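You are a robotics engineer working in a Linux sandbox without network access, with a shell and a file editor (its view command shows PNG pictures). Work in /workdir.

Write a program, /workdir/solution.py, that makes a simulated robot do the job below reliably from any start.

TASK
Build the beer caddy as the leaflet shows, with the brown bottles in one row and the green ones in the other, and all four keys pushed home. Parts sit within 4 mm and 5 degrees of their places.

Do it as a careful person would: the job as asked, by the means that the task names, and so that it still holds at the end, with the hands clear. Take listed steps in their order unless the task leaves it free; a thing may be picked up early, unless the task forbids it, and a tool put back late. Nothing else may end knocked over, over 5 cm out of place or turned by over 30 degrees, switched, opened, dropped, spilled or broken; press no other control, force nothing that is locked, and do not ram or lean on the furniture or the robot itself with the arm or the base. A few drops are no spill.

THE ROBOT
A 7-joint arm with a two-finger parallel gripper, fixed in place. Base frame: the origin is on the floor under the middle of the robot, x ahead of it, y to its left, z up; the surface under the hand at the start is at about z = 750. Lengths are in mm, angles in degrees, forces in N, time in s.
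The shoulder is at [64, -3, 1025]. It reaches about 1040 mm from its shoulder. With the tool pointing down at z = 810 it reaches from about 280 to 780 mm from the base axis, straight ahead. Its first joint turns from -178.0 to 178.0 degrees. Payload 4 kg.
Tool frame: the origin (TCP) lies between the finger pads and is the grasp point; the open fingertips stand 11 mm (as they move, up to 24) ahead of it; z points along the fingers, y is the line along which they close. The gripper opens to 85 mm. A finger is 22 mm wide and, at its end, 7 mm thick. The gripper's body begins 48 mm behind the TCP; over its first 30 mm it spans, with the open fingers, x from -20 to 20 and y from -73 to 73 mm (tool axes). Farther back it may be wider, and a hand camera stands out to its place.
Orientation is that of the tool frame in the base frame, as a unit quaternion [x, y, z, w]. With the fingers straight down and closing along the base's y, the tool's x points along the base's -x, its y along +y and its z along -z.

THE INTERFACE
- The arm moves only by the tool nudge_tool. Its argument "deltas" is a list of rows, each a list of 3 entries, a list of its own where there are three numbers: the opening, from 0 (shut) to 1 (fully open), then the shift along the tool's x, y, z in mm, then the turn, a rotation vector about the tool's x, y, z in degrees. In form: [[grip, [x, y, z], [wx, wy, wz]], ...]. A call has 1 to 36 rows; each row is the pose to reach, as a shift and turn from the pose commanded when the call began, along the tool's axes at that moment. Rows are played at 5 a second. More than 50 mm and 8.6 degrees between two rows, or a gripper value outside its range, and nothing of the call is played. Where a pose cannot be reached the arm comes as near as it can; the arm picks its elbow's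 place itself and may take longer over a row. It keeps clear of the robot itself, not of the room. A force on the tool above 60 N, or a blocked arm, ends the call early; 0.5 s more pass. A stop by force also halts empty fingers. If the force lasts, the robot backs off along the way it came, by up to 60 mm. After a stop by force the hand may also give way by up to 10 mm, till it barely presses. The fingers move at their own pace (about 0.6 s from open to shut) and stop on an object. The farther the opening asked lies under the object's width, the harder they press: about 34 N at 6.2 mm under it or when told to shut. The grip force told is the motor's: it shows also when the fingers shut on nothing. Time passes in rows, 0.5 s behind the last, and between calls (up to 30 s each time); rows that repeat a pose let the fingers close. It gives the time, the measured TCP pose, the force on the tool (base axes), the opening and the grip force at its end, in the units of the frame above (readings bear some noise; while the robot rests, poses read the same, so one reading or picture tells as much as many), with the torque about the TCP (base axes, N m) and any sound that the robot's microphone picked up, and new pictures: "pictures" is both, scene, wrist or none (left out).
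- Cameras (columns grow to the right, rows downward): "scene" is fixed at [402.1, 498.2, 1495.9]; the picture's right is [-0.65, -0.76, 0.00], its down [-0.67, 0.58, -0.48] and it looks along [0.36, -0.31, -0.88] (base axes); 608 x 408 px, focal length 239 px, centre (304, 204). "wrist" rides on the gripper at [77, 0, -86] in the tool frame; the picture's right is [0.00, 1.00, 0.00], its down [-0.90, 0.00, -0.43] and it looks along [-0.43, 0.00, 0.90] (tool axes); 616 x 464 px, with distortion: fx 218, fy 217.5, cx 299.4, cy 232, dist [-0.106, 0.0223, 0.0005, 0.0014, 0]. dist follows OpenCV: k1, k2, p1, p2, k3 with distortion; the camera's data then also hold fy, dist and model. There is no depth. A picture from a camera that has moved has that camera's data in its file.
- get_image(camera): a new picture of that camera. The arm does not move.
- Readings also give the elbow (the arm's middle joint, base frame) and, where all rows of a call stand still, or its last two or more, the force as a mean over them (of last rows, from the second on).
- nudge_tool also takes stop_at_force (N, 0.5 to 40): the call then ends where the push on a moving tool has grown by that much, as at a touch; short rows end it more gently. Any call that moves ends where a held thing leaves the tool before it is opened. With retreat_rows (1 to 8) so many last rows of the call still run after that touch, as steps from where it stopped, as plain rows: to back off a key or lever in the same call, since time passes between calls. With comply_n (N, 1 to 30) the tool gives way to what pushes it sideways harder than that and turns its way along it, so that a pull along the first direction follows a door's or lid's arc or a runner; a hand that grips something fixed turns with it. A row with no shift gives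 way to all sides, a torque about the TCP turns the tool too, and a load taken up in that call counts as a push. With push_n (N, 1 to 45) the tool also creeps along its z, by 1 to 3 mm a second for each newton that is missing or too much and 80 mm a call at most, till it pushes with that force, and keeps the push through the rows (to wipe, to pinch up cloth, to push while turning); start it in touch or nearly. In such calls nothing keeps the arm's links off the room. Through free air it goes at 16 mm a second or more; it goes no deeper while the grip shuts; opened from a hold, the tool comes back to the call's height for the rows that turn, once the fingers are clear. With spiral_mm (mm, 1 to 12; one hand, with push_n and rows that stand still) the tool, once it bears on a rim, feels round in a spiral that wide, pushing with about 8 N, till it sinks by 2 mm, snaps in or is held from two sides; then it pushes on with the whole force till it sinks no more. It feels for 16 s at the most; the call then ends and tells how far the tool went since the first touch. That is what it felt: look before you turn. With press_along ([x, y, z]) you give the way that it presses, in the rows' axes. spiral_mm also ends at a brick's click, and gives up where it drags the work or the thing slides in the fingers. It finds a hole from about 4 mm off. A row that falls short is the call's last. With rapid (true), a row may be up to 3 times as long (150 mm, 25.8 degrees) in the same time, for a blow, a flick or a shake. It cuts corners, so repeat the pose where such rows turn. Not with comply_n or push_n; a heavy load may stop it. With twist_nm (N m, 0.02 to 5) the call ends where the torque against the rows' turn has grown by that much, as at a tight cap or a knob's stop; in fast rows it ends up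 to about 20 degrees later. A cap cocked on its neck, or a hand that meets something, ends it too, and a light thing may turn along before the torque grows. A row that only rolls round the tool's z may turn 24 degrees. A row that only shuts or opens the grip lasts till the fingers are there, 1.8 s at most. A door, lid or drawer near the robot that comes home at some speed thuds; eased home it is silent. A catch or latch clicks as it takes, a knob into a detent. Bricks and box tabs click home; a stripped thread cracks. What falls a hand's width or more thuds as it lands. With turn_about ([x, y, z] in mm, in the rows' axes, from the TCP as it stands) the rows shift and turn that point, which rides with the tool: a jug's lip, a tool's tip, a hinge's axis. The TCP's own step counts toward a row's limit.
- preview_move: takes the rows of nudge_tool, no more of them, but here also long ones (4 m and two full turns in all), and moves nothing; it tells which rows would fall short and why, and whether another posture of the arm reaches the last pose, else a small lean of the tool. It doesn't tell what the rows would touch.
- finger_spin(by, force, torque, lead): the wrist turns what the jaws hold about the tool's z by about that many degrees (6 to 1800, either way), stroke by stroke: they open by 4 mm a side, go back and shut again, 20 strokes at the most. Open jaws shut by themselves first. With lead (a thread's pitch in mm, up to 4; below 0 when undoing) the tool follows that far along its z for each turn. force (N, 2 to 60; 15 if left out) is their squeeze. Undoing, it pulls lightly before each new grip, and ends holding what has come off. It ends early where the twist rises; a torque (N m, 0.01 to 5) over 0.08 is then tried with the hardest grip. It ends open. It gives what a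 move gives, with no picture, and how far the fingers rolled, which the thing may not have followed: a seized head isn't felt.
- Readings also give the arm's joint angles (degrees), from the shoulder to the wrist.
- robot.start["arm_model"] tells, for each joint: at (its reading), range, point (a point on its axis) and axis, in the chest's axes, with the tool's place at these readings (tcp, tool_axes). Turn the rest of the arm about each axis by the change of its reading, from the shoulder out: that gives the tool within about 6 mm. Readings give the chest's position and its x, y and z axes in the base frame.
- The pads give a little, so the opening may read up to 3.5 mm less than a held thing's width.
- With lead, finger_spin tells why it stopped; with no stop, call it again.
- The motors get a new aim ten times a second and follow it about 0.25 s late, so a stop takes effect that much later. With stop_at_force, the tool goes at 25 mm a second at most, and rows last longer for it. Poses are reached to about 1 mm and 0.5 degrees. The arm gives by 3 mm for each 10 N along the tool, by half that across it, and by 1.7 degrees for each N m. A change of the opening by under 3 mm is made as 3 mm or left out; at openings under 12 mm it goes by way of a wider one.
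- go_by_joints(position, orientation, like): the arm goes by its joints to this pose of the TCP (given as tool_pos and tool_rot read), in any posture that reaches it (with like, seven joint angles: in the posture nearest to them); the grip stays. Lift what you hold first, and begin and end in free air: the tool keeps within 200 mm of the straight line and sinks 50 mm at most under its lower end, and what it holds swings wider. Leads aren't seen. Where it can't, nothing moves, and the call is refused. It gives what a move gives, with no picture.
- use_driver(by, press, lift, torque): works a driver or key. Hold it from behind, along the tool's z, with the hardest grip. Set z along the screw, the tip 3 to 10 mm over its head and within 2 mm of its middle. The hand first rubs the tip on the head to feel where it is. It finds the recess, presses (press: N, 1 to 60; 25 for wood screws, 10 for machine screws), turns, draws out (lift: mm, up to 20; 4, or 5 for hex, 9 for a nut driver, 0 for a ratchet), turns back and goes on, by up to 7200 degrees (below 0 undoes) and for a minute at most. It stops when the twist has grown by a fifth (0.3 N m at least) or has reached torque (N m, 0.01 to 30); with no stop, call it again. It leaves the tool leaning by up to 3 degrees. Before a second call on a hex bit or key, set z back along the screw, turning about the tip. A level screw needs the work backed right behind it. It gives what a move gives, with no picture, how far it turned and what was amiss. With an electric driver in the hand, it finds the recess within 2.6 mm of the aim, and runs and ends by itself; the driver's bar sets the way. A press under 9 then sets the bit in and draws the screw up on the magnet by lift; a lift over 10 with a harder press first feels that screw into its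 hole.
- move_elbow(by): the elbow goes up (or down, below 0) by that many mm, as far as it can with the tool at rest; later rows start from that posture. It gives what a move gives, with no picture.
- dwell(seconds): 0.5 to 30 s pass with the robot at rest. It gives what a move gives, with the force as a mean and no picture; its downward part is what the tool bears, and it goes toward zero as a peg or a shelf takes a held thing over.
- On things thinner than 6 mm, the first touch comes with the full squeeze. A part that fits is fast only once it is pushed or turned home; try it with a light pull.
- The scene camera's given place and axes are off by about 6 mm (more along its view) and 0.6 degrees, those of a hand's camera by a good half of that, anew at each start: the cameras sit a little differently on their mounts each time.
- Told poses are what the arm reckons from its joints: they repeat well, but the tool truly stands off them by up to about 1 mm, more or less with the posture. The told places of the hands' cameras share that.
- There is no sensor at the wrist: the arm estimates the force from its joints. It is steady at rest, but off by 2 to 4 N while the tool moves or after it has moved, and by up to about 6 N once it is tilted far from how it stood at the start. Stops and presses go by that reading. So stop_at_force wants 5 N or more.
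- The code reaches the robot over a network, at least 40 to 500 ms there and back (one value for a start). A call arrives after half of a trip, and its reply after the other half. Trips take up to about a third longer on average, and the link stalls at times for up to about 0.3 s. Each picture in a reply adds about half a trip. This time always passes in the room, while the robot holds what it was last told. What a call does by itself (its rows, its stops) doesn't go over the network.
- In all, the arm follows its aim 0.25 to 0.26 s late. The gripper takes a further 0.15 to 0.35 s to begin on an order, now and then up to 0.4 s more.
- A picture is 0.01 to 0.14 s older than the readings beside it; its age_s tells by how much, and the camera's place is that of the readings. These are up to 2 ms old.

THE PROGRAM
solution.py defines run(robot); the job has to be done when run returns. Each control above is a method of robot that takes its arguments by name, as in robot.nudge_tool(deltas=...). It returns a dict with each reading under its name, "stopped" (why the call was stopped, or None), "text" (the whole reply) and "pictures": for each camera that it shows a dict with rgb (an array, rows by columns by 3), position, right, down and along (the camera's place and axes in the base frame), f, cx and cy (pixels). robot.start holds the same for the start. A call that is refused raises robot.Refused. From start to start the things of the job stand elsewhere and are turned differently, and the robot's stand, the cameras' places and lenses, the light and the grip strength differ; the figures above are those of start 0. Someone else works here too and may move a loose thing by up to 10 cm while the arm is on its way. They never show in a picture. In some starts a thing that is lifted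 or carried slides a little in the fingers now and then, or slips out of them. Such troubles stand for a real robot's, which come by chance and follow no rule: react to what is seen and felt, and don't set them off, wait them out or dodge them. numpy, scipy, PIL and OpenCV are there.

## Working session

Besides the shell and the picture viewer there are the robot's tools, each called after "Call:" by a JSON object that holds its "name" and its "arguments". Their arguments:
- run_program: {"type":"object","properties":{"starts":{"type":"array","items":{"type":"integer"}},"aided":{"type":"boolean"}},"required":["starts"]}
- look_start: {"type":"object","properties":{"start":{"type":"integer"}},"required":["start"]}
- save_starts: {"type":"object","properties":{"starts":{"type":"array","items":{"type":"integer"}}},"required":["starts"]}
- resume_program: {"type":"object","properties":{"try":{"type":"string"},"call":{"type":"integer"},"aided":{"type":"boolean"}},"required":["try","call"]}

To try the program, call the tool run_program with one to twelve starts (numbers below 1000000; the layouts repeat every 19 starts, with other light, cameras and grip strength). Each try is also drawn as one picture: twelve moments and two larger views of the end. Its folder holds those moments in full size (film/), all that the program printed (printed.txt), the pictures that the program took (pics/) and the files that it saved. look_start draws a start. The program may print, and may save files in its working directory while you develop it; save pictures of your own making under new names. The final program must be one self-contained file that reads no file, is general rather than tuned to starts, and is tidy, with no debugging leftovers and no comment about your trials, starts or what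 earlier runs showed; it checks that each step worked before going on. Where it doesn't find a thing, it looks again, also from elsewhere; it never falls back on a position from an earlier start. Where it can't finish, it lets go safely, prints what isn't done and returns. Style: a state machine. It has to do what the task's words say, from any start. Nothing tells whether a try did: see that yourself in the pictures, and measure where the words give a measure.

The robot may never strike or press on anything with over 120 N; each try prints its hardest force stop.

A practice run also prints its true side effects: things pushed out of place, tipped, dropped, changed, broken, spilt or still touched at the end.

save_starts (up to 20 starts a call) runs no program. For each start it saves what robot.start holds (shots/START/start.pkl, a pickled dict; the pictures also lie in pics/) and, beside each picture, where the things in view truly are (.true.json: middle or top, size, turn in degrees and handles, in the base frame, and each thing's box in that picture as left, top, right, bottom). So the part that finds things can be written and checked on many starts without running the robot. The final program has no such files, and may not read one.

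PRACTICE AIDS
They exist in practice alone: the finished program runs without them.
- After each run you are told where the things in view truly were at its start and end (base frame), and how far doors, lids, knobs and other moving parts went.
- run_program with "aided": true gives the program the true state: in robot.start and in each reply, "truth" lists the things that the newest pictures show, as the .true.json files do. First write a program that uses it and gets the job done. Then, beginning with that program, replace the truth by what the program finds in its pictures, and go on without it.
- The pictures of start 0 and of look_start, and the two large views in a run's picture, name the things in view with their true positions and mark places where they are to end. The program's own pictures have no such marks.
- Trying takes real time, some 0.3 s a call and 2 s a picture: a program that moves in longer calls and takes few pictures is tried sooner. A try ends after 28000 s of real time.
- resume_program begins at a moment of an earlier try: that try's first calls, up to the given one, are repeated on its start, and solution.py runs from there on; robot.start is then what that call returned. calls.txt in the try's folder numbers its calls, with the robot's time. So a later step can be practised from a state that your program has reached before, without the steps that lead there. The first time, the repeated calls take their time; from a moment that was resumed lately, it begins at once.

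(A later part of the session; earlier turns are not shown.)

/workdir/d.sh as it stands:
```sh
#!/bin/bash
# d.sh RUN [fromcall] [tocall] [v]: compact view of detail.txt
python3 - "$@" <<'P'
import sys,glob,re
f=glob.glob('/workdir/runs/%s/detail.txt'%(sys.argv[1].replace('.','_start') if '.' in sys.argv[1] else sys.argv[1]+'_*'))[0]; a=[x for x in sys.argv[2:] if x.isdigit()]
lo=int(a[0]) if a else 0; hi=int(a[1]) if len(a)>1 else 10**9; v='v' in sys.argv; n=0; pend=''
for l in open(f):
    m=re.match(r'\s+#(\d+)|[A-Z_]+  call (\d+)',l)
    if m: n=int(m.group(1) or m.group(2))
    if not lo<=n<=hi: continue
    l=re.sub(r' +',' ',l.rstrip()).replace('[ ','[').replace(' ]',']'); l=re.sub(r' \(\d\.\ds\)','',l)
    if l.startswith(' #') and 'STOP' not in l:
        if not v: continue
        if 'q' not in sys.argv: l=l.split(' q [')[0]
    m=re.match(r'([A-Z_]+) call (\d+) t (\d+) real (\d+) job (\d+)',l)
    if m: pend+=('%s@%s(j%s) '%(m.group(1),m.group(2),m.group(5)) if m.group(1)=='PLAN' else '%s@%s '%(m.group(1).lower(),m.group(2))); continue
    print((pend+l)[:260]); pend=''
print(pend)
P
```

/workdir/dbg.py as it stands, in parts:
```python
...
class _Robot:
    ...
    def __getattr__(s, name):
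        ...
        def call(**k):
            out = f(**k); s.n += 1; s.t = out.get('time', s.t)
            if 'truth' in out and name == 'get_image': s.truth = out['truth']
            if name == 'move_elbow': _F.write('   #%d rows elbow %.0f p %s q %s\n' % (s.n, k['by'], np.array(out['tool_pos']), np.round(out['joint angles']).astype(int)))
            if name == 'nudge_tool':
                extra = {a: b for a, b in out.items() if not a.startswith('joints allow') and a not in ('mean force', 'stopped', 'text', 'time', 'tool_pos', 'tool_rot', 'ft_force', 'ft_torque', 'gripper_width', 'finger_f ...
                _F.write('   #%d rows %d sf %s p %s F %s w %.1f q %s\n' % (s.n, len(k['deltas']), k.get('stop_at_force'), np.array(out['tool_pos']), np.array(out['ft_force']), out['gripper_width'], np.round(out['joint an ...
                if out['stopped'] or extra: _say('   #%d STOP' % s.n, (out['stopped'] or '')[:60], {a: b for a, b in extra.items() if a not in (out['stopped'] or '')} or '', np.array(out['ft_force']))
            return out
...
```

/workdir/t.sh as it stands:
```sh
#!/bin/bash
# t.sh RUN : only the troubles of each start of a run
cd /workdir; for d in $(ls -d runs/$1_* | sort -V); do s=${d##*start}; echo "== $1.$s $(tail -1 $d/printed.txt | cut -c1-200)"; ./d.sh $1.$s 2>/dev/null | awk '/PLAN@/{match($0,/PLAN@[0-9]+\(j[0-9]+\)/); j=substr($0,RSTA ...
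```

```bash
cd /workdir && sed -i "s/not a.startswith('joints allow') and a not in ('mean force',/not a.startswith('joints allow') and a not in ('stops so far', 'mean force',/" dbg.py; ./t.sh 025 14 2>&1 | grep -v "stops so far'.*STOP\|STOP {'stops so far': '[^']*'} \[" | cut -c1-170 | awk '/^== 025.(26|30|24|32|34)/{skip=1; next} /^==/{skip=0} !skip'
```

```text
== 025.19 END job 16 calls 731 t 1767 real 2385
PLAN@77(j1) end: end at [528.5 -337.5 892.] tilt 0 g0 -> [-102. 0. 0.]
     carry@84  UNEXPECTED caddy end [541.0, 269.0, 941.0] yaw -100.0 tilt 5 off 10
PLAN@113(j2) set down the key: key at [448.2 330.2 780.] tilt 0 g128 -> [380. -475. 750.
     carry@124  UNEXPECTED wedge key [380.0, -475.0, 811.0] yaw -141.0 tilt 1 off 4
PLAN@167(j3) set down the key: key at [438.4 284.5 772.] tilt 0 g128 -> [380. -475. 750.
      UNEXPECTED wedge key [382.0, -478.0, 819.0] yaw -142.0 tilt 0 off 5
     approach@185 align@186  UNEXPECTED wedge key [382.0, -478.0, 792.0] yaw -142.0 tilt 0 off 5
PLAN@195(j3) floor key: key at [380.5 -474.7 772.] tilt 0 g8 -> [-115.4 0. 4.]
     inspect@195  UNEXPECTED wedge key [383.0, -478.0, 772.0] yaw -141.0 tilt 0 off 4
PLAN@225(j4) side: side at [536.1 -249.8 798.] tilt 0 g0 -> [0. 67.5 35.]
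      UNEXPECTED caddy side [536.0, -249.0, 798.0] yaw -5.0 tilt 0 off 4
     approach@234 align@235  UNEXPECTED caddy side [585.0, 89.0, 912.0] yaw -99.0 tilt 2 off 4
PLAN@336(j9) brown bottle: brown bottle at [448.1 448.2 853.5] tilt 0 g0 -> [65.6 33. 26
      #343 STOP stopped in row 7: the held thing left the tool; the commande [0. -1.2 -1.8]
== 025.21 END job 19 calls 788 t 1888 real 2515
PLAN@44(j0) end: end at [503.5 -444. 892.] tilt 0 g16 -> [102. 0. 0.]
     carry@51  UNEXPECTED caddy end [437.0, 116.0, 940.0] yaw -90.0 tilt 4 off 8
PLAN@102(j2) set down the key: key at [636.6 115.6 772.] tilt 0 g2 -> [630. 0. 750.] (10
     carry@113  #114 STOP stopped in row 14: the held thing left the tool; the command {'heard': 'thud'} [-2.8 1.2 1.7]
     TROUBLE the arm was stopped on its way
     recover@114 survey@116  UNEXPECTED wedge key [706.0, 16.0, 757.0] yaw -84.0 tilt 90 off 122
PLAN@328(j8) short divider: short divider at [417.1 -271. 788.] tilt 0 g0 -> [-34. 0. 36
     carry@335  UNEXPECTED short divider [447.0, -62.0, 990.0] yaw -90.0 tilt 7 off 6
     insert@341  #346 STOP stopped in row 10: the force on the tool changed by as much [-1.7 -0.6 1.7]
PLAN@425(j11) brown bottle: brown bottle at [379.8 499.7 777.6] tilt 90 g2 -> [0. 33. 26.
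     inspect@425  UNEXPECTED amber ale bottle [384.0, 487.0, 777.0] yaw -82.0 tilt 90 off 13
     TROUBLE the brown bottle is not where it was
PLAN@446(j11) brown bottle: brown bottle at [383.5 485.7 776.8] tilt 89 g3 -> [0. 33. 26.
     carry@457  UNEXPECTED amber ale bottle [416.0, -75.0, 1088.0] yaw -22.0 tilt 24 off 28
== 025.22 END job 3 calls 262 t 783 real 1160
PLAN@26(j0) set down the key: key at [482.3 161.7 757.] tilt 90 g64 -> [676.8 -121.8 75
     approach@39  #40 STOP stopped in row 5: the held thing left the tool; the commande [-0.6 1. -1.2]
     TROUBLE the hand touched something
     recover@40 survey@42  UNEXPECTED wedge key [660.0, -108.0, 757.0] yaw 134.0 tilt 90 off 91
PLAN@112(j1) end: end at [562.1 -404.3 892.] tilt 0 g2 -> [-102. 0. 0.]
     carry@119  UNEXPECTED caddy end [583.0, 193.0, 937.0] yaw -102.0 tilt 3 off 11
     approach@124 align@125  UNEXPECTED wedge key [584.0, 188.0, 773.0] yaw 174.0 tilt 173 off 21
      UNEXPECTED wedge key [585.0, 187.0, 772.0] yaw 177.0 tilt 180 off 22
PLAN@174(j3) set down the key: key at [587. 207.8 780.] tilt 0 g2 -> [430. -550. 750.] (
     carry@187  UNEXPECTED wedge key [419.0, -549.0, 816.0] yaw -97.0 tilt 180 off 15
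     approach@190 align@191  UNEXPECTED wedge key [420.0, -549.0, 790.0] yaw -97.0 tilt 180 off 15
PLAN@198(j3) set down the key: key at [430.4 -549.8 761.] tilt 90 g142 -> [505. -575. 75
     inspect@198  UNEXPECTED wedge key [419.0, -548.0, 772.0] yaw -97.0 tilt 180 off 16
     TROUBLE the fingers missed the key
== 025.25 END job 19 calls 710 t 1597 real 2226
PLAN@75(j1) end: end at [506.2 -537.8 892.] tilt 0 g4 -> [-102. 0. 0.]
      #82 STOP stopped in row 7: the held thing left the tool; the commande [1.7 1.8 -0.4]
     TROUBLE the hand touched something
PLAN@313(j10) brown bottle: brown bottle at [375.1 239.3 853.5] tilt 0 g0 -> [-65.6 33. 2
      #321 STOP stopped in row 7: the held thing left the tool; the commande [1.1 0.1 -0.9]
     TROUBLE the hand touched something
PLAN@362(j11) brown bottle: brown bottle at [615.2 238.9 853.5] tilt 0 g0 -> [0. 33. 26.]
     TROUBLE the part does not go in
     recover@394 carry@395  UNEXPECTED amber ale bottle [431.0, -108.0, 1086.0] yaw 42.0 tilt 4 off 4
PLAN@412(j12) green bottle: green bottle at [491.3 348. 853.5] tilt 0 g0 -> [65.6 -33. 26
     TROUBLE the green bottle has slid too far in the fingers
PLAN@460(j12) green bottle: green bottle at [493.4 348.1 853.5] tilt 0 g0 -> [65.6 -33. 2
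     TROUBLE the green bottle has slid too far in the fingers
PLAN@511(j12) green bottle: green bottle at [493.7 347.8 853.5] tilt 0 g0 -> [65.6 -33. 2
== 025.27 END job 19 calls 633 t 1520 real 2035
PLAN@479(j17) set down the key: key at [597.9 130.4 762.1] tilt 95 g49 -> [330. 525. 750.
     pick@484  UNEXPECTED wedge key [598.0, 132.0, 762.0] yaw -90.0 tilt 96 off 5
     TROUBLE the fingers missed the key
     recover@489 survey@491  UNEXPECTED wedge key [595.0, 124.0, 757.0] yaw -9.0 tilt 90 off 11
PLAN@557(j18) set down the key: key at [595.8 123. 757.] tilt 90 g49 -> [330. 525. 750.]
     TROUBLE the fingers missed the key
== 025.31 END job 1 calls 318 t 876 real 1330
PLAN@27(j0) set down the floor: floor at [574.2 -35.5 763.] tilt 0 g0 -> [520. -44.9 75
     inspect@27 pick@27  UNEXPECTED caddy end [515.0, -487.0, 892.0] yaw -90.0 tilt 0 off 8
      UNEXPECTED caddy side [515.0, -399.0, 798.0] yaw 0.0 tilt 0 off 8
      UNEXPECTED short divider [435.0, -267.0, 788.0] yaw -90.0 tilt 0 off 8
      UNEXPECTED caddy end [515.0, -443.0, 892.0] yaw -90.0 tilt 0 off 8
      UNEXPECTED caddy side [515.0, -355.0, 798.0] yaw 0.0 tilt 0 off 8
      UNEXPECTED short divider [595.0, -267.0, 788.0] yaw -90.0 tilt 0 off 9
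      UNEXPECTED long divider [515.0, -311.0, 790.0] yaw 0.0 tilt 0 off 8
      UNEXPECTED wedge key [747.0, 141.0, 772.0] yaw 140.0 tilt 0 off 149
PLAN@44(j0) end: end at [515.3 -434.6 892.] tilt 0 g16 -> [102. 0. 0.]
     TROUBLE the end is not where it was
PLAN@94(j1) end: end at [515.4 -478.6 892.] tilt 0 g4 -> [-102. 0. 0.]
      #98 STOP stopped in row 3: the force on the tool changed by as much a [0. 0.4 3.8]
     TROUBLE the hand touched something
== 025.33 END job 14 calls 656 t 1528 real 2084
PLAN@72(j1) end: end at [566.5 -421.6 892.] tilt 0 g2 -> [-102. 0. 0.]
     carry@79  UNEXPECTED caddy end [518.0, 175.0, 943.0] yaw -91.0 tilt 2 off 5
PLAN@401(j13) green bottle: green bottle at [530.3 426.8 853.5] tilt 0 g0 -> [-65.6 -33. 
     carry@408  UNEXPECTED caddy end [520.0, 113.0, 884.0] yaw -91.0 tilt 2 off 5
      UNEXPECTED caddy end [515.0, -92.0, 884.0] yaw -91.0 tilt 2 off 4
      UNEXPECTED caddy end [520.0, 114.0, 884.0] yaw -91.0 tilt 2 off 6
      UNEXPECTED caddy end [515.0, -91.0, 884.0] yaw -91.0 tilt 2 off 5
     approach@415  #416 STOP stopped in row 4: the force on the tool changed by as much a [0.1 -3.6 -2.5]
     TROUBLE the hand touched something
     approach@419  #420 STOP stopped in row 5: the force on the tool changed by as much a [-1. -2.2 -3.3]
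     TROUBLE the hand touched something
     recover@420 carry@421 TROUBLE there is no free way
     recover@421 carry@422 TROUBLE there is no free way
     recover@422  #423 STOP {'out of reach, approached as far as the arm can': 'row 4 (row 4: joint 6 at its end (1 is at the shoulder); short by 4.0 mm an
```

```bash
cd /workdir && ./d.sh 025.19 485 545 v q | cut -c1-190
```

```text
 #485 rows 14 sf 12 p [496.7 172.5 967.4] F [-0.3 1.1 -2.8] w 25.6 q [32 21 23 98 -22 58 -114]
 #486 rows 4 sf 16.0 p [497. 172.9 963.] F [-1.3 -1. 4.] w 25.6 q [31 22 23 98 -23 57 -114]
 touch beyond -0.9
 #487 rows 2 sf None p [496.7 172.9 962.9] F [-0.4 -0.5 -0.8] w 25.6 q [32 22 23 98 -23 57 -114]
release@487  #488 rows 1 sf None p [496.8 172.9 963.1] F [-0.6 -0.6 1.7] w 52.0 q [32 22 23 98 -23 57 -114]
 #489 rows 8 sf 15 p [492.8 162.8 1012.2] F [-0.2 0.9 -0.1] w 52.0 q [32 18 24 94 -20 64 -116]
verify@489  [136] seat pic 490 d [0.2 -0.9 1.8 0.7 0.9 -0.] cad [0.3 -0.1 0.3 0. 0.] sh 0.77 n 97 err 0.51 T?
PLAN@490(j14)  plan green bottle: green bottle at [664.4 534.9 853.5] tilt 0 g3 -> [0. -33. 26.]
inspect@490 pick@490  #491 rows 36 sf None p [417.6 308.9 1118.3] F [-1.1 -0.4 1.1] w 52.0 q [26 24 -25 65 10 92 82]
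 #492 rows 16 sf None p [630.2 525.8 982.] F [1.9 2.9 0.4] w 52.0 q [42 50 -22 54 48 55 122]
 [137] refit pic 493 green bottle d [-0.6 -0.] sh 0.52 n 73 T?
 #494 rows 2 sf None p [630.3 525.8 982.1] F [1.8 2.9 0.6] w 52.0 q [42 50 -22 54 48 55 123]
 #495 rows 8 sf 10 p [657.6 533.1 942.1] F [-0.3 -0.7 -0.6] w 52.0 q [41 56 -22 50 48 53 124]
 #496 rows 1 sf None p [657.6 533. 942.4] F [-0.4 -1. -0.8] w 26.8 q [41 56 -22 50 48 53 124]
 #498 rows 7 sf 25 p [657.7 533.2 986.8] F [0.8 -0.6 -5.1] w 26.8 q [41 54 -23 45 47 58 128]
carry@498  #499 rows 36 sf None p [412.6 360.9 1078.1] F [0.4 -1.5 -3.1] w 25.6 q [44 30 -5 61 5 93 -15]
 #500 rows 35 sf None p [473.2 102.5 1174.8] F [0.8 1.6 -3.8] w 25.6 q [17 4 30 90 -37 80 -98]
 [139] slide pic 501 SLID [4.6 1.8 -17.8] sh 0.62 n 81 T?
 #502 rows 4 sf None p [474.8 106.7 1177.5] F [0.8 -0.1 -5.5] w 25.6 q [24 8 26 77 -21 88 -114]
 [140] slide pic 503 still sh 0.57 n 81 T?
approach@503  #504 rows 18 sf 15 p [484.1 104.5 1061.4] F [-2.3 2.1 -4.] w 25.6 q [23 11 25 95 -23 69 -106]
align@504  [141] slide pic 505 still sh 0.57 n 81 T?
 [142] hold pic 505 xzp [0.2 -0. -0.1] cad [-0.4 -0.4 0.1 0.2 0.] sh 0.52 n 55 sup 0.74 T? | T-est [-0.3 0.4 -0.1]
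insert@505  #506 rows 3 sf 14 p [483.8 104.6 1057.1] F [-0.9 1.3 -3.1] w 25.6 q [22 11 25 95 -23 68 -105]
 #507 rows 2 sf 14 p [484.4 105.1 1056.2] F [-1. 0.5 -3.2] w 25.6 q [22 11 25 96 -23 68 -105]
 #508 rows 10 sf 14 p [484.2 105.6 1046.8] F [2.2 2.5 -4.1] w 25.6 q [22 12 25 97 -23 67 -105]
 #509 rows 5 sf 14 p [483.3 105.5 1026.7] F [-1.2 1.1 -3.9] w 25.6 q [22 13 24 100 -24 64 -103]
 #510 rows 10 sf 14 p [483.6 105.5 1018.] F [0.8 0.4 -4.3] w 25.6 q [22 13 24 101 -25 62 -102]
 #511 rows 14 sf 12 p [483.6 105.3 968.6] F [-2.1 0.6 -5.5] w 25.6 q [20 16 23 106 -29 54 -97]
 #512 rows 4 sf 16.0 p [484. 105.8 963.1] F [-0.3 -0.3 -1.7] w 25.6 q [20 17 23 107 -29 54 -96]
 touch beyond 0.7
 #513 rows 2 sf None p [483.2 105.4 963.1] F [0.4 0.8 -3.5] w 25.6 q [20 17 23 107 -29 53 -96]
release@513  #514 rows 1 sf None p [483.6 105.5 963.4] F [0.1 0.5 -0.4] w 52.0 q [20 17 23 107 -29 53 -96]
 #515 rows 8 sf 15 p [477.1 91. 1010.8] F [0.9 0.8 -0.5] w 52.0 q [20 13 24 103 -25 61 -99]
verify@515  [143] seat pic 516 d [0.3 -1.8 3.2 0.2 1.6 -0.] cad [0.2 0.2 -0.3 -0.1 0.] sh 0.74 n 74 err 0.91 T?
 #517 rows 9 sf None p [478. 120. 1038.6] F [-0.3 -1.1 -1.3] w 52.0 q [27 18 15 86 -5 76 -71]
 #519 rows 34 sf None p [435. 135.8 1029.] F [-0.2 1.5 0.] w 52.0 q [19 7 -21 108 30 60 96]
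 [144] seat pic 520 d [-0. -1. 1. 0.1 -0.2 -0.] cad [-0.1 0.2 -0.6 -0. 0.] sh 0.59 n 181 err 0.34 T?
PLAN@520(j15)  plan handle into one end: handle at [527.6 378.1 778.] tilt 0 g3 -> [102. 0. 238.1]
inspect@520 pick@520  #521 rows 17 sf None p [473.1 377.2 837.2] F [-0.2 -1. -0.2] w 52.0 q [40 40 -19 99 54 39 86]
 [145] refit pic 522 handle d [-0. 0.6 0.2] sh 0.84 n 223 T-est [0.4 -0.7 0.] yaw -0.1 tilt 0/0.0
 #523 rows 2 sf None p [474.1 377.7 837.6] F [-0.3 -1.3 -0.7] w 38.0 q [40 40 -19 99 53 39 86]
 #524 rows 8 sf 10 p [494.6 378.1 791.4] F [0.2 1.4 0.6] w 38.0 q [41 46 -14 98 56 34 84]
 #525 rows 1 sf None p [494.6 378.1 791.6] F [0.4 1.1 0.4] w 22.0 q [41 46 -14 98 56 34 84]
 #527 rows 7 sf 25 p [494.3 377.6 836.2] F [-1.1 1. 0.3] w 22.0 q [39 42 -18 96 52 39 90]
carry@527  #528 rows 36 sf None p [470. -60.8 1084.6] F [0.2 0.6 0.4] w 22.0 q [-4 33 17 61 -12 113 -13]
 #529 rows 13 sf None p [466. -206.5 1009.] F [-0.6 0.7 -1.1] w 22.0 q [-21 32 34 79 -34 92 -42]
 [147] slide pic 530 SLID [-1. -0.4 -0.] sh 0.79 n 144 T-est [-0.8 0.2 -0.1] yaw 0.3 tilt 0/0.2
 #531 rows 2 sf None p [466. -206.4 1009.2] F [-0.5 0.7 -1.1] w 22.0 q [-21 32 34 79 -34 92 -42]
 [148] slide pic 532 still sh 0.77 n 144 T-est [-0.9 0.2 -0.3] yaw 0.3 tilt 0/0.1
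approach@532  #533 rows 6 sf 15 p [469.2 -182.3 1008.3] F [0.5 0.4 -0.2] w 22.0 q [-18 30 33 82 -34 89 -44]
align@533  [149] slide pic 534 still sh 0.77 n 144 T-est [0.3 -1.1 -0.4] yaw -0.2 tilt 0/0.2
 [150] hold pic 534 xzp [-0.6 0.1 -0.7] cad [-1.9 1. -0.2 -0.7 0.] sh 0.89 n 131 sup 0.71 T-est [-0.4 -0.6 -1.] yaw -0.1 tilt 0/0.5 | T-est [1.8 -0.7 0.2]
 #535 rows 2 sf 12.0 p [467.2 -180.1 1008.9] F [0.5 1.9 -1.] w 22.0 q [-17 29 34 84 -34 88 -45]
 [151] slide pic 536 still sh 0.80 n 144 T-est [-1.5 -0.5 -1.4] yaw 0.4 tilt 1/0.3
 [152] hold pic 536 xzp [0.9 -0.1 0.1] cad [0.2 0.2 -0.3 -0.4 0.] sh 0.89 n 136 sup 0.71 T-est [-0.7 -0.7 -1.1] yaw 0.4 tilt 1/0.3 | T-est [1.6 -0.9 0.3]
insert@536  #537 rows 3 sf 14 p [467.2 -173.2 1008.3] F [1.4 -0.2 -1.] w 22.0 q [-16 28 34 85 -34 87 -46]
 #538 rows 2 sf 7 p [467.1 -171.6 1009.1] F [2.7 0.3 -1.4] w 22.0 q [-16 28 34 85 -34 87 -46]
 #539 rows 16 sf 7 p [470.1 -156.9 1009.] F [1.6 -1. 0.2] w 22.0 q [-14 28 33 86 -34 87 -48]
 #540 rows 36 sf 9 p [494.3 -29.3 1009.1] F [1.5 -1.6 0.4] w 22.0 q [1 22 30 93 -34 78 -62]
release@540  #541 rows 1 sf None p [494.3 -29.4 1009.1] F [1. -1.6 0.6] w 38.0 q [1 22 30 93 -34 78 -62]
 #542 rows 8 sf 15 p [490.4 -48.9 1055.] F [-0.3 0.3 -0.4] w 38.0 q [-1 20 31 87 -32 85 -64]
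verify@542  [153] seat pic 543 d [-0.7 0.4 2.5 0.2 0.6 -0.9] cad [1.5 -1.7 -0.6 0.9 0.] sh 0.85 n 209 err 0.63 T-est [0.3 0.6 -2.] yaw -0.3 tilt 0/0.6
 #544 rows 8 sf None p [493.7 15.3 1163.4] F [-1.3 -0.8 0.4] w 38.0 q [17 17 23 65 -7 99 -56]
```

```bash
cd /workdir && ./d.sh 025.21 400 500 | grep -v "STOP {'stops so far': '[^']*'} \[" | cut -c1-190;  grep -a -B2 -A2 "passed its limit" runs/025_start21/detail.txt | cut -c1-150
```

```text
PLAN@400(j11)  plan set down the brown bottle: brown bottle at [763.4 294.4 775.3] tilt 89 g8 -> [474.6 512.9 777.6]
inspect@400  [118] refit pic 405 brown bottle d [-1.1 0.6 -1.3 0. -0.1 -1.] sh 0.60 n 158 T-est [-3. -0.2 -0.2] yaw - tilt 90/89.3
 plan set down the brown bottle: brown bottle at [762.3 295. 774.] tilt 89 g8 -> [474.6 512.9 777.6]
pick@405  [119] refit pic 407 brown bottle d [0.5 -0.7 1.2 0.1 0.6 0.2] sh 0.79 n 98 T-est [-1.8 0.5 -0.8] yaw - tilt 90/89.9
carry@412  [121] slide pic 415 SLID [2. -1.6 -1.6] sh 0.98 n 67 T-est [0.7 0.6 -2.6] yaw - tilt 90/91.6
 [122] slide pic 417 still sh 0.93 n 67 T-est [0.8 1.1 -2.4] yaw - tilt 89/90.1
approach@417 align@418  [123] slide pic 419 still sh 0.84 n 67 T-est [0.3 0.4 -2.7] yaw - tilt 89/90.1
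 [124] hold pic 419 xzp [-0.5 0.2 0.] cad [0. 0. 0. 0. 0.] sh 0.76 n 54 sup 0.67 T-est [0.7 0.7 -2.2] yaw - tilt 89/90.1 | T-est [0.5 -0.3 0.]
insert@419  touch beyond -0.5
release@423 PLAN@425(j11)  plan brown bottle: brown bottle at [379.8 499.7 777.6] tilt 90 g2 -> [0. 33. 26.]
inspect@425  UNEXPECTED amber ale bottle [384.0, 487.0, 777.0] yaw -82.0 tilt 90 off 13
 [125] refit pic 429 brown bottle d [-0.7 1.2 -0.6 -0.1 0.4 -2.] sh 0.23 n 56 T-est [0. -14.3 -3.5] yaw - tilt 90/89.6
TROUBLE the brown bottle is not where it was
recover@429 survey@430  [126] key pic 446 score 0.85 at [563.5 115. 761.] z [0. 100. 0.] T-est [0.4 -0. 0.2] yaw -0.5 tilt 90/90.0
 [127] key pic 446 score 0.91 at [706.2 15.5 757.] z [-100. 0. 0.] T-est [0. 0.2 0.5] yaw -1.0 tilt 90/90.0
 [128] stock pic 446 ['handl 479,220 t0', 'brown 383,485 t89', 'green 479,376 t0', 'green 594,393 t0', 'green 396,397 t0', 'key 706,15 t90', 'key 563,115 t90']
PLAN@446(j11)  plan brown bottle: brown bottle at [383.5 485.7 776.8] tilt 89 g3 -> [0. 33. 26.]
inspect@446  [129] refit pic 450 brown bottle d [-1.5 -0.7 -0.3 0.1 -0.8 0.3] sh 0.70 n 173 T-est [-0.7 -1.6 -2.3] yaw - tilt 90/90.2
 plan brown bottle: brown bottle at [382. 485. 776.5] tilt 90 g3 -> [0. 33. 26.]
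pick@450  [130] refit pic 452 brown bottle d [2.4 1.6 -0.6 -0. 0.2 -0.3] sh 0.79 n 112 T-est [-1.2 -0.4 0.4] yaw - tilt 90/90.0
carry@457  UNEXPECTED amber ale bottle [416.0, -75.0, 1088.0] yaw -22.0 tilt 24 off 28
 [132] slide pic 459 SLID [-1.8 -0.2 3.5] sh 0.56 n 96 T-est [32.3 0.9 2.8] yaw - tilt 24/3.7
 UNEXPECTED amber ale bottle [417.0, -77.0, 1088.0] yaw -21.0 tilt 26 off 30
 [133] slide pic 461 still sh 0.47 n 96 T-est [29.8 0. 1.2] yaw - tilt 26/0.1
approach@461  #462 STOP stopped in row 6: the force on the tool changed by as much a [-2.2 -0.2 0.5]
TROUBLE the hand touched something
recover@462 carry@463  UNEXPECTED amber ale bottle [417.0, -76.0, 1087.0] yaw -22.0 tilt 25 off 29
 [134] slide pic 465 still sh 0.35 n 96 T-est [29.3 0.5 0.9] yaw - tilt 25/0.4
TROUBLE the brown bottle has moved in the fingers
recover@465 carry@466  #467 STOP stopped in row 30: the force on the tool passed its limit at {'stops so far': '1, the hardest at 84 N'} [-1.7 2.9 0.3]
TROUBLE the arm was stopped on its way
 UNEXPECTED amber ale bottle [489.0, 515.0, 778.0] yaw -68.0 tilt 90 off 108
 [135] key pic 485 score 0.81 at [563.5 115.1 761.] z [0. 100. 0.] T-est [0.4 -0. 0.3] yaw -0.8 tilt 90/90.0
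 [136] key pic 485 score 0.94 at [706. 15.6 757.] z [-100. 0. 0.] T-est [0. -0. 0.4] yaw -1.3 tilt 90/90.0
 [137] stock pic 485 ['handl 479,220 t0', 'brown 489,514 t90', 'green 479,376 t0', 'green 594,394 t0', 'green 395,396 t0', 'key 706,15 t90', 'key 563,115 t90']
PLAN@485(j11)  plan set down the brown bottle: brown bottle at [489.1 514. 779.1] tilt 90 g7 -> [550.4 504.5 777.6]
 [138] refit pic 489 brown bottle d [1.1 -0.3 -3.5 0.6 -1.4 -0.] sh 0.61 n 161 T-est [-2.5 1.5 -0.7] yaw - tilt 90/89.2
 plan set down the brown bottle: brown bottle at [490.3 513.7 775.6] tilt 89 g7 -> [550.4 504.5 777.6]
 [139] refit pic 491 brown bottle d [-0.6 0.5 0.3 -0.4 0.9 -0.8] sh 0.72 n 89 T-est [-2.2 0.9 -0.4] yaw - tilt 90/90.2
 [141] slide pic 498 still sh 0.35 n 50 T-est [1.9 0.2 -0.8] yaw - tilt 90/89.9
align@499  [142] slide pic 500 still sh 0.33 n 50 T-est [2.3 0.2 -0.2] yaw - tilt 90/89.9
 [143] hold pic 500 xzp [-1.7 0.2 0.] cad [0. 0. 0. 0. 0.] sh 0.52 n 32 sup 0.67 T-est [2.4 0.5 1.5] yaw - tilt 90/89.9 | T-est [0.5 -0.1 0.]
insert@500 
CARRY  call 466 t 1086 real 1489 job 11
   #467 rows 30 sf None p [294.7 484.1 898.9] F [-1.7  2.9  0.3] w 15.1 q [ 102   43   15  101   59   54 -125]
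   #467 STOP stopped in row 30: the force on the tool passed its limit at {'stops so far': '1, the hardest at 84 N'} [-1.7  2.9  0.3]
TROUBLE the arm was stopped on its way
RECOVER  call 467 t 1093 real 1498 job 11
```

```bash
cd /workdir && ./d.sh 025.19 545 570 v q | cut -c1-190; ./d.sh 025.33 401 425 v | cut -c1-190
```

```text
 #546 rows 24 sf None p [500.5 61. 1153.5] F [-0.3 0.4 0.5] w 38.0 q [26 23 4 62 22 103 72]
 [154] seat pic 547 d [-1.3 -0.1 0.9 -0.8 0.1 -0.9] cad [1.8 -1.5 -0.2 0.9 0.] sh 0.69 n 611 err 0.40 T-est [0.5 0.8 -0.8] yaw -0.4 tilt 0/0.8
PLAN@547(j16)  plan handle into the other end: handle at [500.4 2.7 995.9] tilt 0 g5 -> [0. 0. 238.1]
inspect@547 pick@547  #548 rows 26 sf None p [488.2 -66.3 1060.6] F [0. -0.9 0.] w 38.0 q [22 20 44 84 -14 82 -77]
 [155] refit pic 549 handle d [0.2 0.5 -1.] sh 0.81 n 134 T-est [1.1 0.6 0.1] yaw -0.3 tilt 0/0.0
 #550 rows 2 sf None p [487.8 -65.4 1060.8] F [0.6 -0.6 0.3] w 38.0 q [22 20 44 84 -14 81 -78]
 #551 rows 8 sf 10 p [487.4 -65.8 1010.9] F [0.4 0. -0.5] w 38.0 q [22 22 45 91 -16 73 -75]
 #552 rows 1 sf None p [487.5 -66. 1011.1] F [-0.8 1. 0.6] w 22.0 q [23 22 45 92 -16 73 -76]
 #554 rows 2 sf 25 p [487.5 -66. 1011.1] F [-0.7 0.9 0.6] w 22.0 q [23 22 45 92 -16 73 -76]
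approach@554  #555 rows 31 sf 15 p [507.3 37.6 1010.6] F [4.9 1.5 -1.1] w 37.6 q [46 67 119 89 -65 117 -173]
 #555 STOP {'out of reach, approached as far as the arm can': 'row 18 (row 18: joint 6, 7 at its end (1 is at the shoulder); short by 8.0 mm and 9.0 degrees)'} [4.9 1.5 -1.1]
TROUBLE the hand touched something
recover@555  #556 rows 8 sf 30 p [506.9 37.5 1010.4] F [6.9 2.9 -1.2] w 37.6 q [46 67 119 90 -65 117 -173]
 #556 STOP {'out of reach, approached as far as the arm can': 'row 1 (row 1: joint 6, 7 at its end (1 is at the shoulder); short by 5.0 mm and 7.0 degrees)'} [6.9 2.9 -1.2]
let_go@556  #557 rows 1 sf None p [504.5 37.4 1010.5] F [3. 7.6 -0.3] w 40.0 q [46 67 120 90 -65 117 -175]
 #558 rows 8 sf 15 p [502.6 33.3 1018.8] F [-0.1 0.9 2.6] w 38.4 q [45 67 120 89 -64 118 -176]
 #558 STOP stopped in row 3: the held thing left the tool; the commande {'out of reach, approached as far as the arm can': 'row 2 (row 2: joint 6, 7 at its end (1 is at the shoulder); short 
survey@558  #559 rows 36 sf None p [499.8 16.3 1067.1] F [-0.3 -0.2 -0.8] w 38.0 q [45 61 123 88 -63 117 -175]
 #559 STOP {'out of reach, approached as far as the arm can': 'row 4 (row 4: joint 6, 7 at its end (1 is at the shoulder); short by 8.0 mm and 1.0 degrees)'} [-0.3 -0.2 -0.8]
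TROUBLE the arm was stopped on its way
recover@559  #560 rows 5 sf 30 p [497.8 15.2 1075.7] F [0.3 0.2 -0.1] w 38.0 q [45 60 123 87 -62 118 -175]
 #560 STOP {'out of reach, approached as far as the arm can': 'row 4 (row 4: joint 6, 7 at its end (1 is at the shoulder); short by 6.0 mm and 0.0 degrees)'} [0.3 0.2 -0.1]
survey@560  #561 rows 18 sf None p [470. -150.4 1130.8] F [-1.1 2.7 0.] w 38.0 q [22 27 73 72 -26 98 -60]
 UNEXPECTED caddy floor [671.0, -8.0, 763.0] yaw -14.0 tilt 0 off 145
 UNEXPECTED caddy end [770.0, -33.0, 884.0] yaw 165.0 tilt 0 off 231
 UNEXPECTED caddy side [654.0, -73.0, 825.0] yaw 166.0 tilt 0 off 162
 UNEXPECTED short divider [703.0, -16.0, 806.0] yaw 165.0 tilt 0 off 161
 UNEXPECTED caddy end [571.0, 17.0, 884.0] yaw 166.0 tilt 0 off 38
 UNEXPECTED caddy side [688.0, 57.0, 825.0] yaw 166.0 tilt 0 off 109
 UNEXPECTED short divider [639.0, 0.0, 806.0] yaw 165.0 tilt 0 off 108
 UNEXPECTED long divider [670.0, -8.0, 803.0] yaw -14.0 tilt 0 off 133
 UNEXPECTED caddy handle [570.0, 17.0, 996.0] yaw -13.0 tilt 0 off 40
 UNEXPECTED wedge key [783.0, -37.0, 776.0] yaw -14.0 tilt 0 off 241
 UNEXPECTED wedge key [558.0, 21.0, 776.0] yaw 165.0 tilt 0 off 69
 UNEXPECTED amber ale bottle [598.0, -23.0, 871.0] yaw 37.0 tilt 0 off 81
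 UNEXPECTED amber ale bottle [725.0, -56.0, 871.0] yaw -119.0 tilt 0 off 206
 UNEXPECTED amber ale bottle [662.0, -39.0, 871.0] yaw 75.0 tilt 0 off 142
 #563 rows 10 sf None p [471. 180.4 1129.8] F [-1.1 0.4 -0.5] w 38.0 q [62 27 67 70 -25 98 -77]
 #565 rows 11 sf None p [600.7 60. 1080.] F [0.9 -0.5 -0.7] w 38.0 q [26 36 43 56 -24 96 9]
 #567 rows 8 sf None p [538.9 330.1 1079.6] F [-0.4 -1.1 1.] w 38.0 q [48 42 38 44 -24 100 2]
 #569 rows 12 sf None p [429.4 470.1 1110.] F [0.6 0.4 1.1] w 38.0 q [57 46 20 27 -15 109 58]

PLAN@401(j13)  plan green bottle: green bottle at [530.3 426.8 853.5] tilt 0 g0 -> [-65.6 -33. 26.]
inspect@401 pick@401  #402 rows 20 sf None p [517.9 426.8 991.5] F [0.3 -2.2 -0.7] w 52.4
 [115] refit pic 403 green bottle d [-0.2 0.3] sh 0.60 n 84 T?
 #404 rows 2 sf None p [517.8 427. 992.4] F [0.4 -1.2 -0.6] w 52.4
 #405 rows 8 sf 10 p [527.8 427.2 943.] F [-2.1 -0.2 -0.2] w 52.4
 #406 rows 1 sf None p [527.6 427.1 943.6] F [-0.9 -1.3 -0.5] w 26.8
 #408 rows 7 sf 25 p [527.8 427.3 988.3] F [-0.3 0. -6.] w 26.8
carry@408  #409 rows 36 sf None p [452.2 119.1 1282.9] F [-1.6 0.2 -5.2] w 26.8
 #410 rows 12 sf None p [473.3 32.1 1186.7] F [-5.5 -8. 16.3] w 27.2
 UNEXPECTED caddy end [520.0, 113.0, 884.0] yaw -91.0 tilt 2 off 5
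 UNEXPECTED caddy end [515.0, -92.0, 884.0] yaw -91.0 tilt 2 off 4
 [117] slide pic 411 SLID [6.5 4.2 -22.5] sh 0.50 n 99 T?
 #412 rows 7 sf None p [478.4 40.8 1184.2] F [-5.5 -10.2 17.] w 25.6
 UNEXPECTED caddy end [520.0, 114.0, 884.0] yaw -91.0 tilt 2 off 6
 UNEXPECTED caddy end [515.0, -91.0, 884.0] yaw -91.0 tilt 2 off 5
 [118] slide pic 413 SLID [-1.2 17.7 1.4] sh 0.66 n 99 T?
 #414 rows 2 sf None p [481.6 48.2 1188.5] F [-0.4 -4.5 -1.] w 25.6
 [119] slide pic 415 SLID [-1.3 -0.9 -2.1] sh 0.61 n 99 T?
approach@415  #416 rows 21 sf 15 p [479.1 46. 1187.] F [0.1 -3.6 -2.5] w 25.6
 #416 STOP stopped in row 4: the force on the tool changed by as much a [0.1 -3.6 -2.5]
TROUBLE the hand touched something
recover@416  #417 rows 4 sf 30 p [479.6 46.1 1194.5] F [-0.1 -0.3 -7.4] w 25.6
carry@417  #418 rows 2 sf None p [478.7 43.1 1195.7] F [0.2 -1.3 -4.9] w 25.6
 [120] slide pic 419 still sh 0.47 n 99 T?
approach@419  #420 rows 21 sf 15 p [477.7 43.2 1185.3] F [-1. -2.2 -3.3] w 25.6
 #420 STOP stopped in row 5: the force on the tool changed by as much a [-1. -2.2 -3.3]
TROUBLE the hand touched something
recover@420  #421 rows 4 sf 30 p [479.9 44.9 1194.2] F [-0.7 -1.2 -5.3] w 25.6
carry@421 TROUBLE there is no free way
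recover@421  #422 rows 5 sf 30 p [480.1 44.9 1208.9] F [0.1 -0.2 -5.] w 25.6
carry@422 TROUBLE there is no free way
recover@422  #423 rows 5 sf 30 p [479.9 44.9 1220.4] F [1.1 0.7 -5.7] w 25.6
 #423 STOP {'out of reach, approached as far as the arm can': 'row 4 (row 4: joint 6 at its end (1 is at the shoulder); short by 4.0 mm and 1.0 degrees)'} [1.1 0.7 -5.7]
carry@423 TROUBLE there is no free way
recover@423  #424 rows 5 sf 30 p [478.5 45. 1223.7] F [-0.5 -0.2 -7.5] w 25.6
 #424 STOP {'out of reach, approached as far as the arm can': 'row 3 (row 3: joint 6 at its end (1 is at the shoulder); short by 6.0 mm and 1.0 degrees)'} [-0.5 -0.2 -7.5]
let_go@424  #425 rows 36 sf 8 p [478.8 45.2 1187.4] F [-3. -0.5 -5.8] w 25.6
 #425 STOP stopped in row 9: the force on the tool changed by as much a [-3. -0.5 -5.8]
```

```bash
cd /workdir && ./d.sh 025.25 362 530 | grep -v "key pic\|stock" | cut -c1-150
```

```text
PLAN@362(j11)  plan brown bottle: brown bottle at [615.2 238.9 853.5] tilt 0 g0 -> [0. 33. 26.]
inspect@362 pick@362  [104] refit pic 365 brown bottle d [-0.6 -0.5] sh 0.59 n 81 T-est [0.3 0.6 -0.5] yaw - tilt 0/0.0
carry@370  [106] slide pic 373 still sh 0.62 n 86 T-est [0.8 -0.2 -0.3] yaw - tilt 1/0.2
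approach@373 align@374  [107] slide pic 375 SLID [-0.6 0.6 1.4] sh 0.56 n 86 T-est [1.9 1. 0.7] yaw - tilt 1/1.2
 [108] hold pic 375 xzp [-0.2 -0.2 -0.2] cad [-1.4 0. 0.3 0.1 0.] sh 0.39 n 43 sup 0.68 T-est [1.5 1.1 0.4] yaw - tilt 1/1.0 | T-est [0.9 -0.7 -0.3]
insert@375  [109] hold pic 382 xzp [0.3 0.3 -0.] cad [0. 0.2 0.2 -0.1 0.] sh 0.44 n 48 sup 0.69 T-est [1.8 0.9 0.7] yaw - tilt 2/0.2 | T-est [0.9 -0.9
 [110] hold pic 386 xzp [-0.3 -0. -0.1] cad [-0. -0.3 0.3 0. 0.] sh 0.42 n 45 sup 0.68 T-est [2.4 0.9 -0.1] yaw - tilt 2/0.3 | T-est [0.9 -0.7 -0.3]
 [111] hold pic 390 xzp [-0.2 -0. -0.1] cad [-0. -0.1 0.2 0. 0.] sh 0.40 n 44 sup 0.71 T-est [2.2 0.6 0.2] yaw - tilt 3/0.3 | T-est [1. -0.6 -0.2]
 [112] hold pic 394 xzp [0. 0.1 -0.] cad [-0.3 -0. 0.4 -0. 0.] sh 0.34 n 37 sup 0.68 T-est [3.7 1.3 0.1] yaw - tilt 4/0.1 | T-est [1.2 -0.6 -0.4]
TROUBLE the part does not go in
recover@394 carry@395  UNEXPECTED amber ale bottle [431.0, -108.0, 1086.0] yaw 42.0 tilt 4 off 4
 [113] slide pic 397 still sh 0.45 n 86 T-est [4. 1.8 0.5] yaw - tilt 4/0.1
approach@397 align@398  [114] slide pic 399 SLID [2.2 -0.8 -3.9] sh 0.64 n 86 T-est [-0.1 1.2 0.1] yaw - tilt 4/3.9
 [115] hold pic 399 xzp [-0.2 0. 0.] cad [0.1 0.1 0.3 0. 0.] sh 0.64 n 68 sup 0.68 T-est [-0.3 1.2 0.] yaw - tilt 4/3.9 | T-est [1.1 -0.6 -0.3]
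 [116] slide pic 401 still sh 0.47 n 86 T-est [-0.8 0.9 0.1] yaw - tilt 0/0.3
 [117] hold pic 401 xzp [-0.2 0.2 0.] cad [-0.2 -0.1 0.1 -0.1 0.] sh 0.50 n 53 sup 0.76 T-est [-1. 0.7 0.3] yaw - tilt 0/0.3 | T-est [1.3 -0.5 -0.1]
insert@401  touch beyond 0.3
release@409 verify@411  [118] seat pic 412 d [1.6 0.1 -0. 0.1 -0.4 -0.] cad [0.3 0.3 0.4 0.1 0.] sh 0.72 n 71 err 0.40 T-est [-0.4 -0.9 -0.8] yaw - ti
PLAN@412(j12)  plan green bottle: green bottle at [491.3 348. 853.5] tilt 0 g0 -> [65.6 -33. 26.]
inspect@412 pick@412  [119] refit pic 414 green bottle d [-0.5 -0.1] sh 0.61 n 85 T?
carry@419  [121] slide pic 422 SLID [3.6 2.7 -15.8] sh 0.58 n 68 T?
 [122] slide pic 424 still sh 0.61 n 68 T?
approach@424 align@425  [123] slide pic 426 still sh 0.54 n 68 T?
 [124] hold pic 426 xzp [1.4 -1.6 1.] cad [-0.1 -0.8 0.3 -0. 0.] sh 0.61 n 59 sup 0.56 T? | T-est [1.2 -0. -0.3]
 [125] slide pic 428 still sh 0.68 n 68 T?
 [126] hold pic 428 xzp [0.7 -0.9 0.2] cad [0.1 0.2 0.2 -0. 0.] sh 0.55 n 53 sup 0.51 T? | T-est [1.1 -0.3 -0.2]
TROUBLE the green bottle has slid too far in the fingers
recover@428 carry@429  [127] slide pic 432 still sh 0.38 n 68 T?
approach@432 align@433  [128] slide pic 434 still sh 0.54 n 68 T?
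 [129] hold pic 434 xzp [0.5 -0.6 0.3] cad [1. 0.3 0.2 -0. 0.] sh 0.67 n 64 sup 0.83 T? | T-est [0.1 -0.5 -0.2]
insert@434  touch beyond -1.4
PLAN@460(j12)  plan green bottle: green bottle at [493.4 348.1 853.5] tilt 0 g0 -> [65.6 -33. 26.]
inspect@460 pick@460  [133] refit pic 463 green bottle d [-0.2 -0.3] sh 0.61 n 85 T?
carry@468  [135] slide pic 471 SLID [5.2 2.9 -20.7] sh 0.51 n 76 T?
 [136] slide pic 473 still sh 0.67 n 76 T?
approach@473 align@474  [137] slide pic 475 SLID [1. -0.9 2.] sh 0.72 n 76 T?
 [138] hold pic 475 xzp [0.9 -0.5 -0.2] cad [-0.3 -0.2 0.5 -0.1 0.] sh 0.71 n 62 sup 0.58 T? | T-est [1.4 -0.3 -0.5]
 [139] slide pic 477 still sh 0.74 n 76 T?
 [140] hold pic 477 xzp [0.3 -0.7 -0.4] cad [0.3 -0. 0.4 0. 0.] sh 0.73 n 63 sup 0.55 T? | T-est [1.1 -0.2 -0.4]
TROUBLE the green bottle has slid too far in the fingers
recover@477 carry@478  [141] slide pic 481 SLID [-0.5 -0.4 2.6] sh 0.78 n 76 T?
 [142] slide pic 483 still sh 0.84 n 76 T?
approach@483 align@484  [143] slide pic 485 still sh 0.86 n 76 T?
 [144] hold pic 485 xzp [0.1 -0.3 0.3] cad [1.2 0.3 0.2 -0.1 0.] sh 0.78 n 72 sup 0.85 T? | T-est [-0.1 -0.5 -0.2]
insert@485  touch beyond -1.5
PLAN@511(j12)  plan green bottle: green bottle at [493.7 347.8 853.5] tilt 0 g0 -> [65.6 -33. 26.]
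inspect@511 pick@511  [148] refit pic 514 green bottle d [-0.3 -0.1] sh 0.56 n 78 T?
carry@519  [150] slide pic 522 still sh 0.71 n 75 T?
approach@522 align@523  [151] slide pic 524 SLID [1.4 -0.9 -1.1] sh 0.65 n 75 T?
 [152] hold pic 524 xzp [0.3 -0.2 -0.1] cad [-1.2 -1. 0.3 0.3 0.] sh 0.58 n 63 sup 0.50 T? | T-est [2.5 0.8 -0.3]
 UNEXPECTED amber ale bottle [437.0, -37.0, 871.0] yaw -109.0 tilt 0 off 4
 [153] slide pic 526 still sh 0.78 n 75 T?
 [154] hold pic 526 xzp [0.4 -0.5 0.] cad [-0.2 -0.6 0.2 -0.4 0.] sh 0.72 n 78 sup 0.46 T? | T-est [2.6 1.3 -0.2]
insert@526 
```

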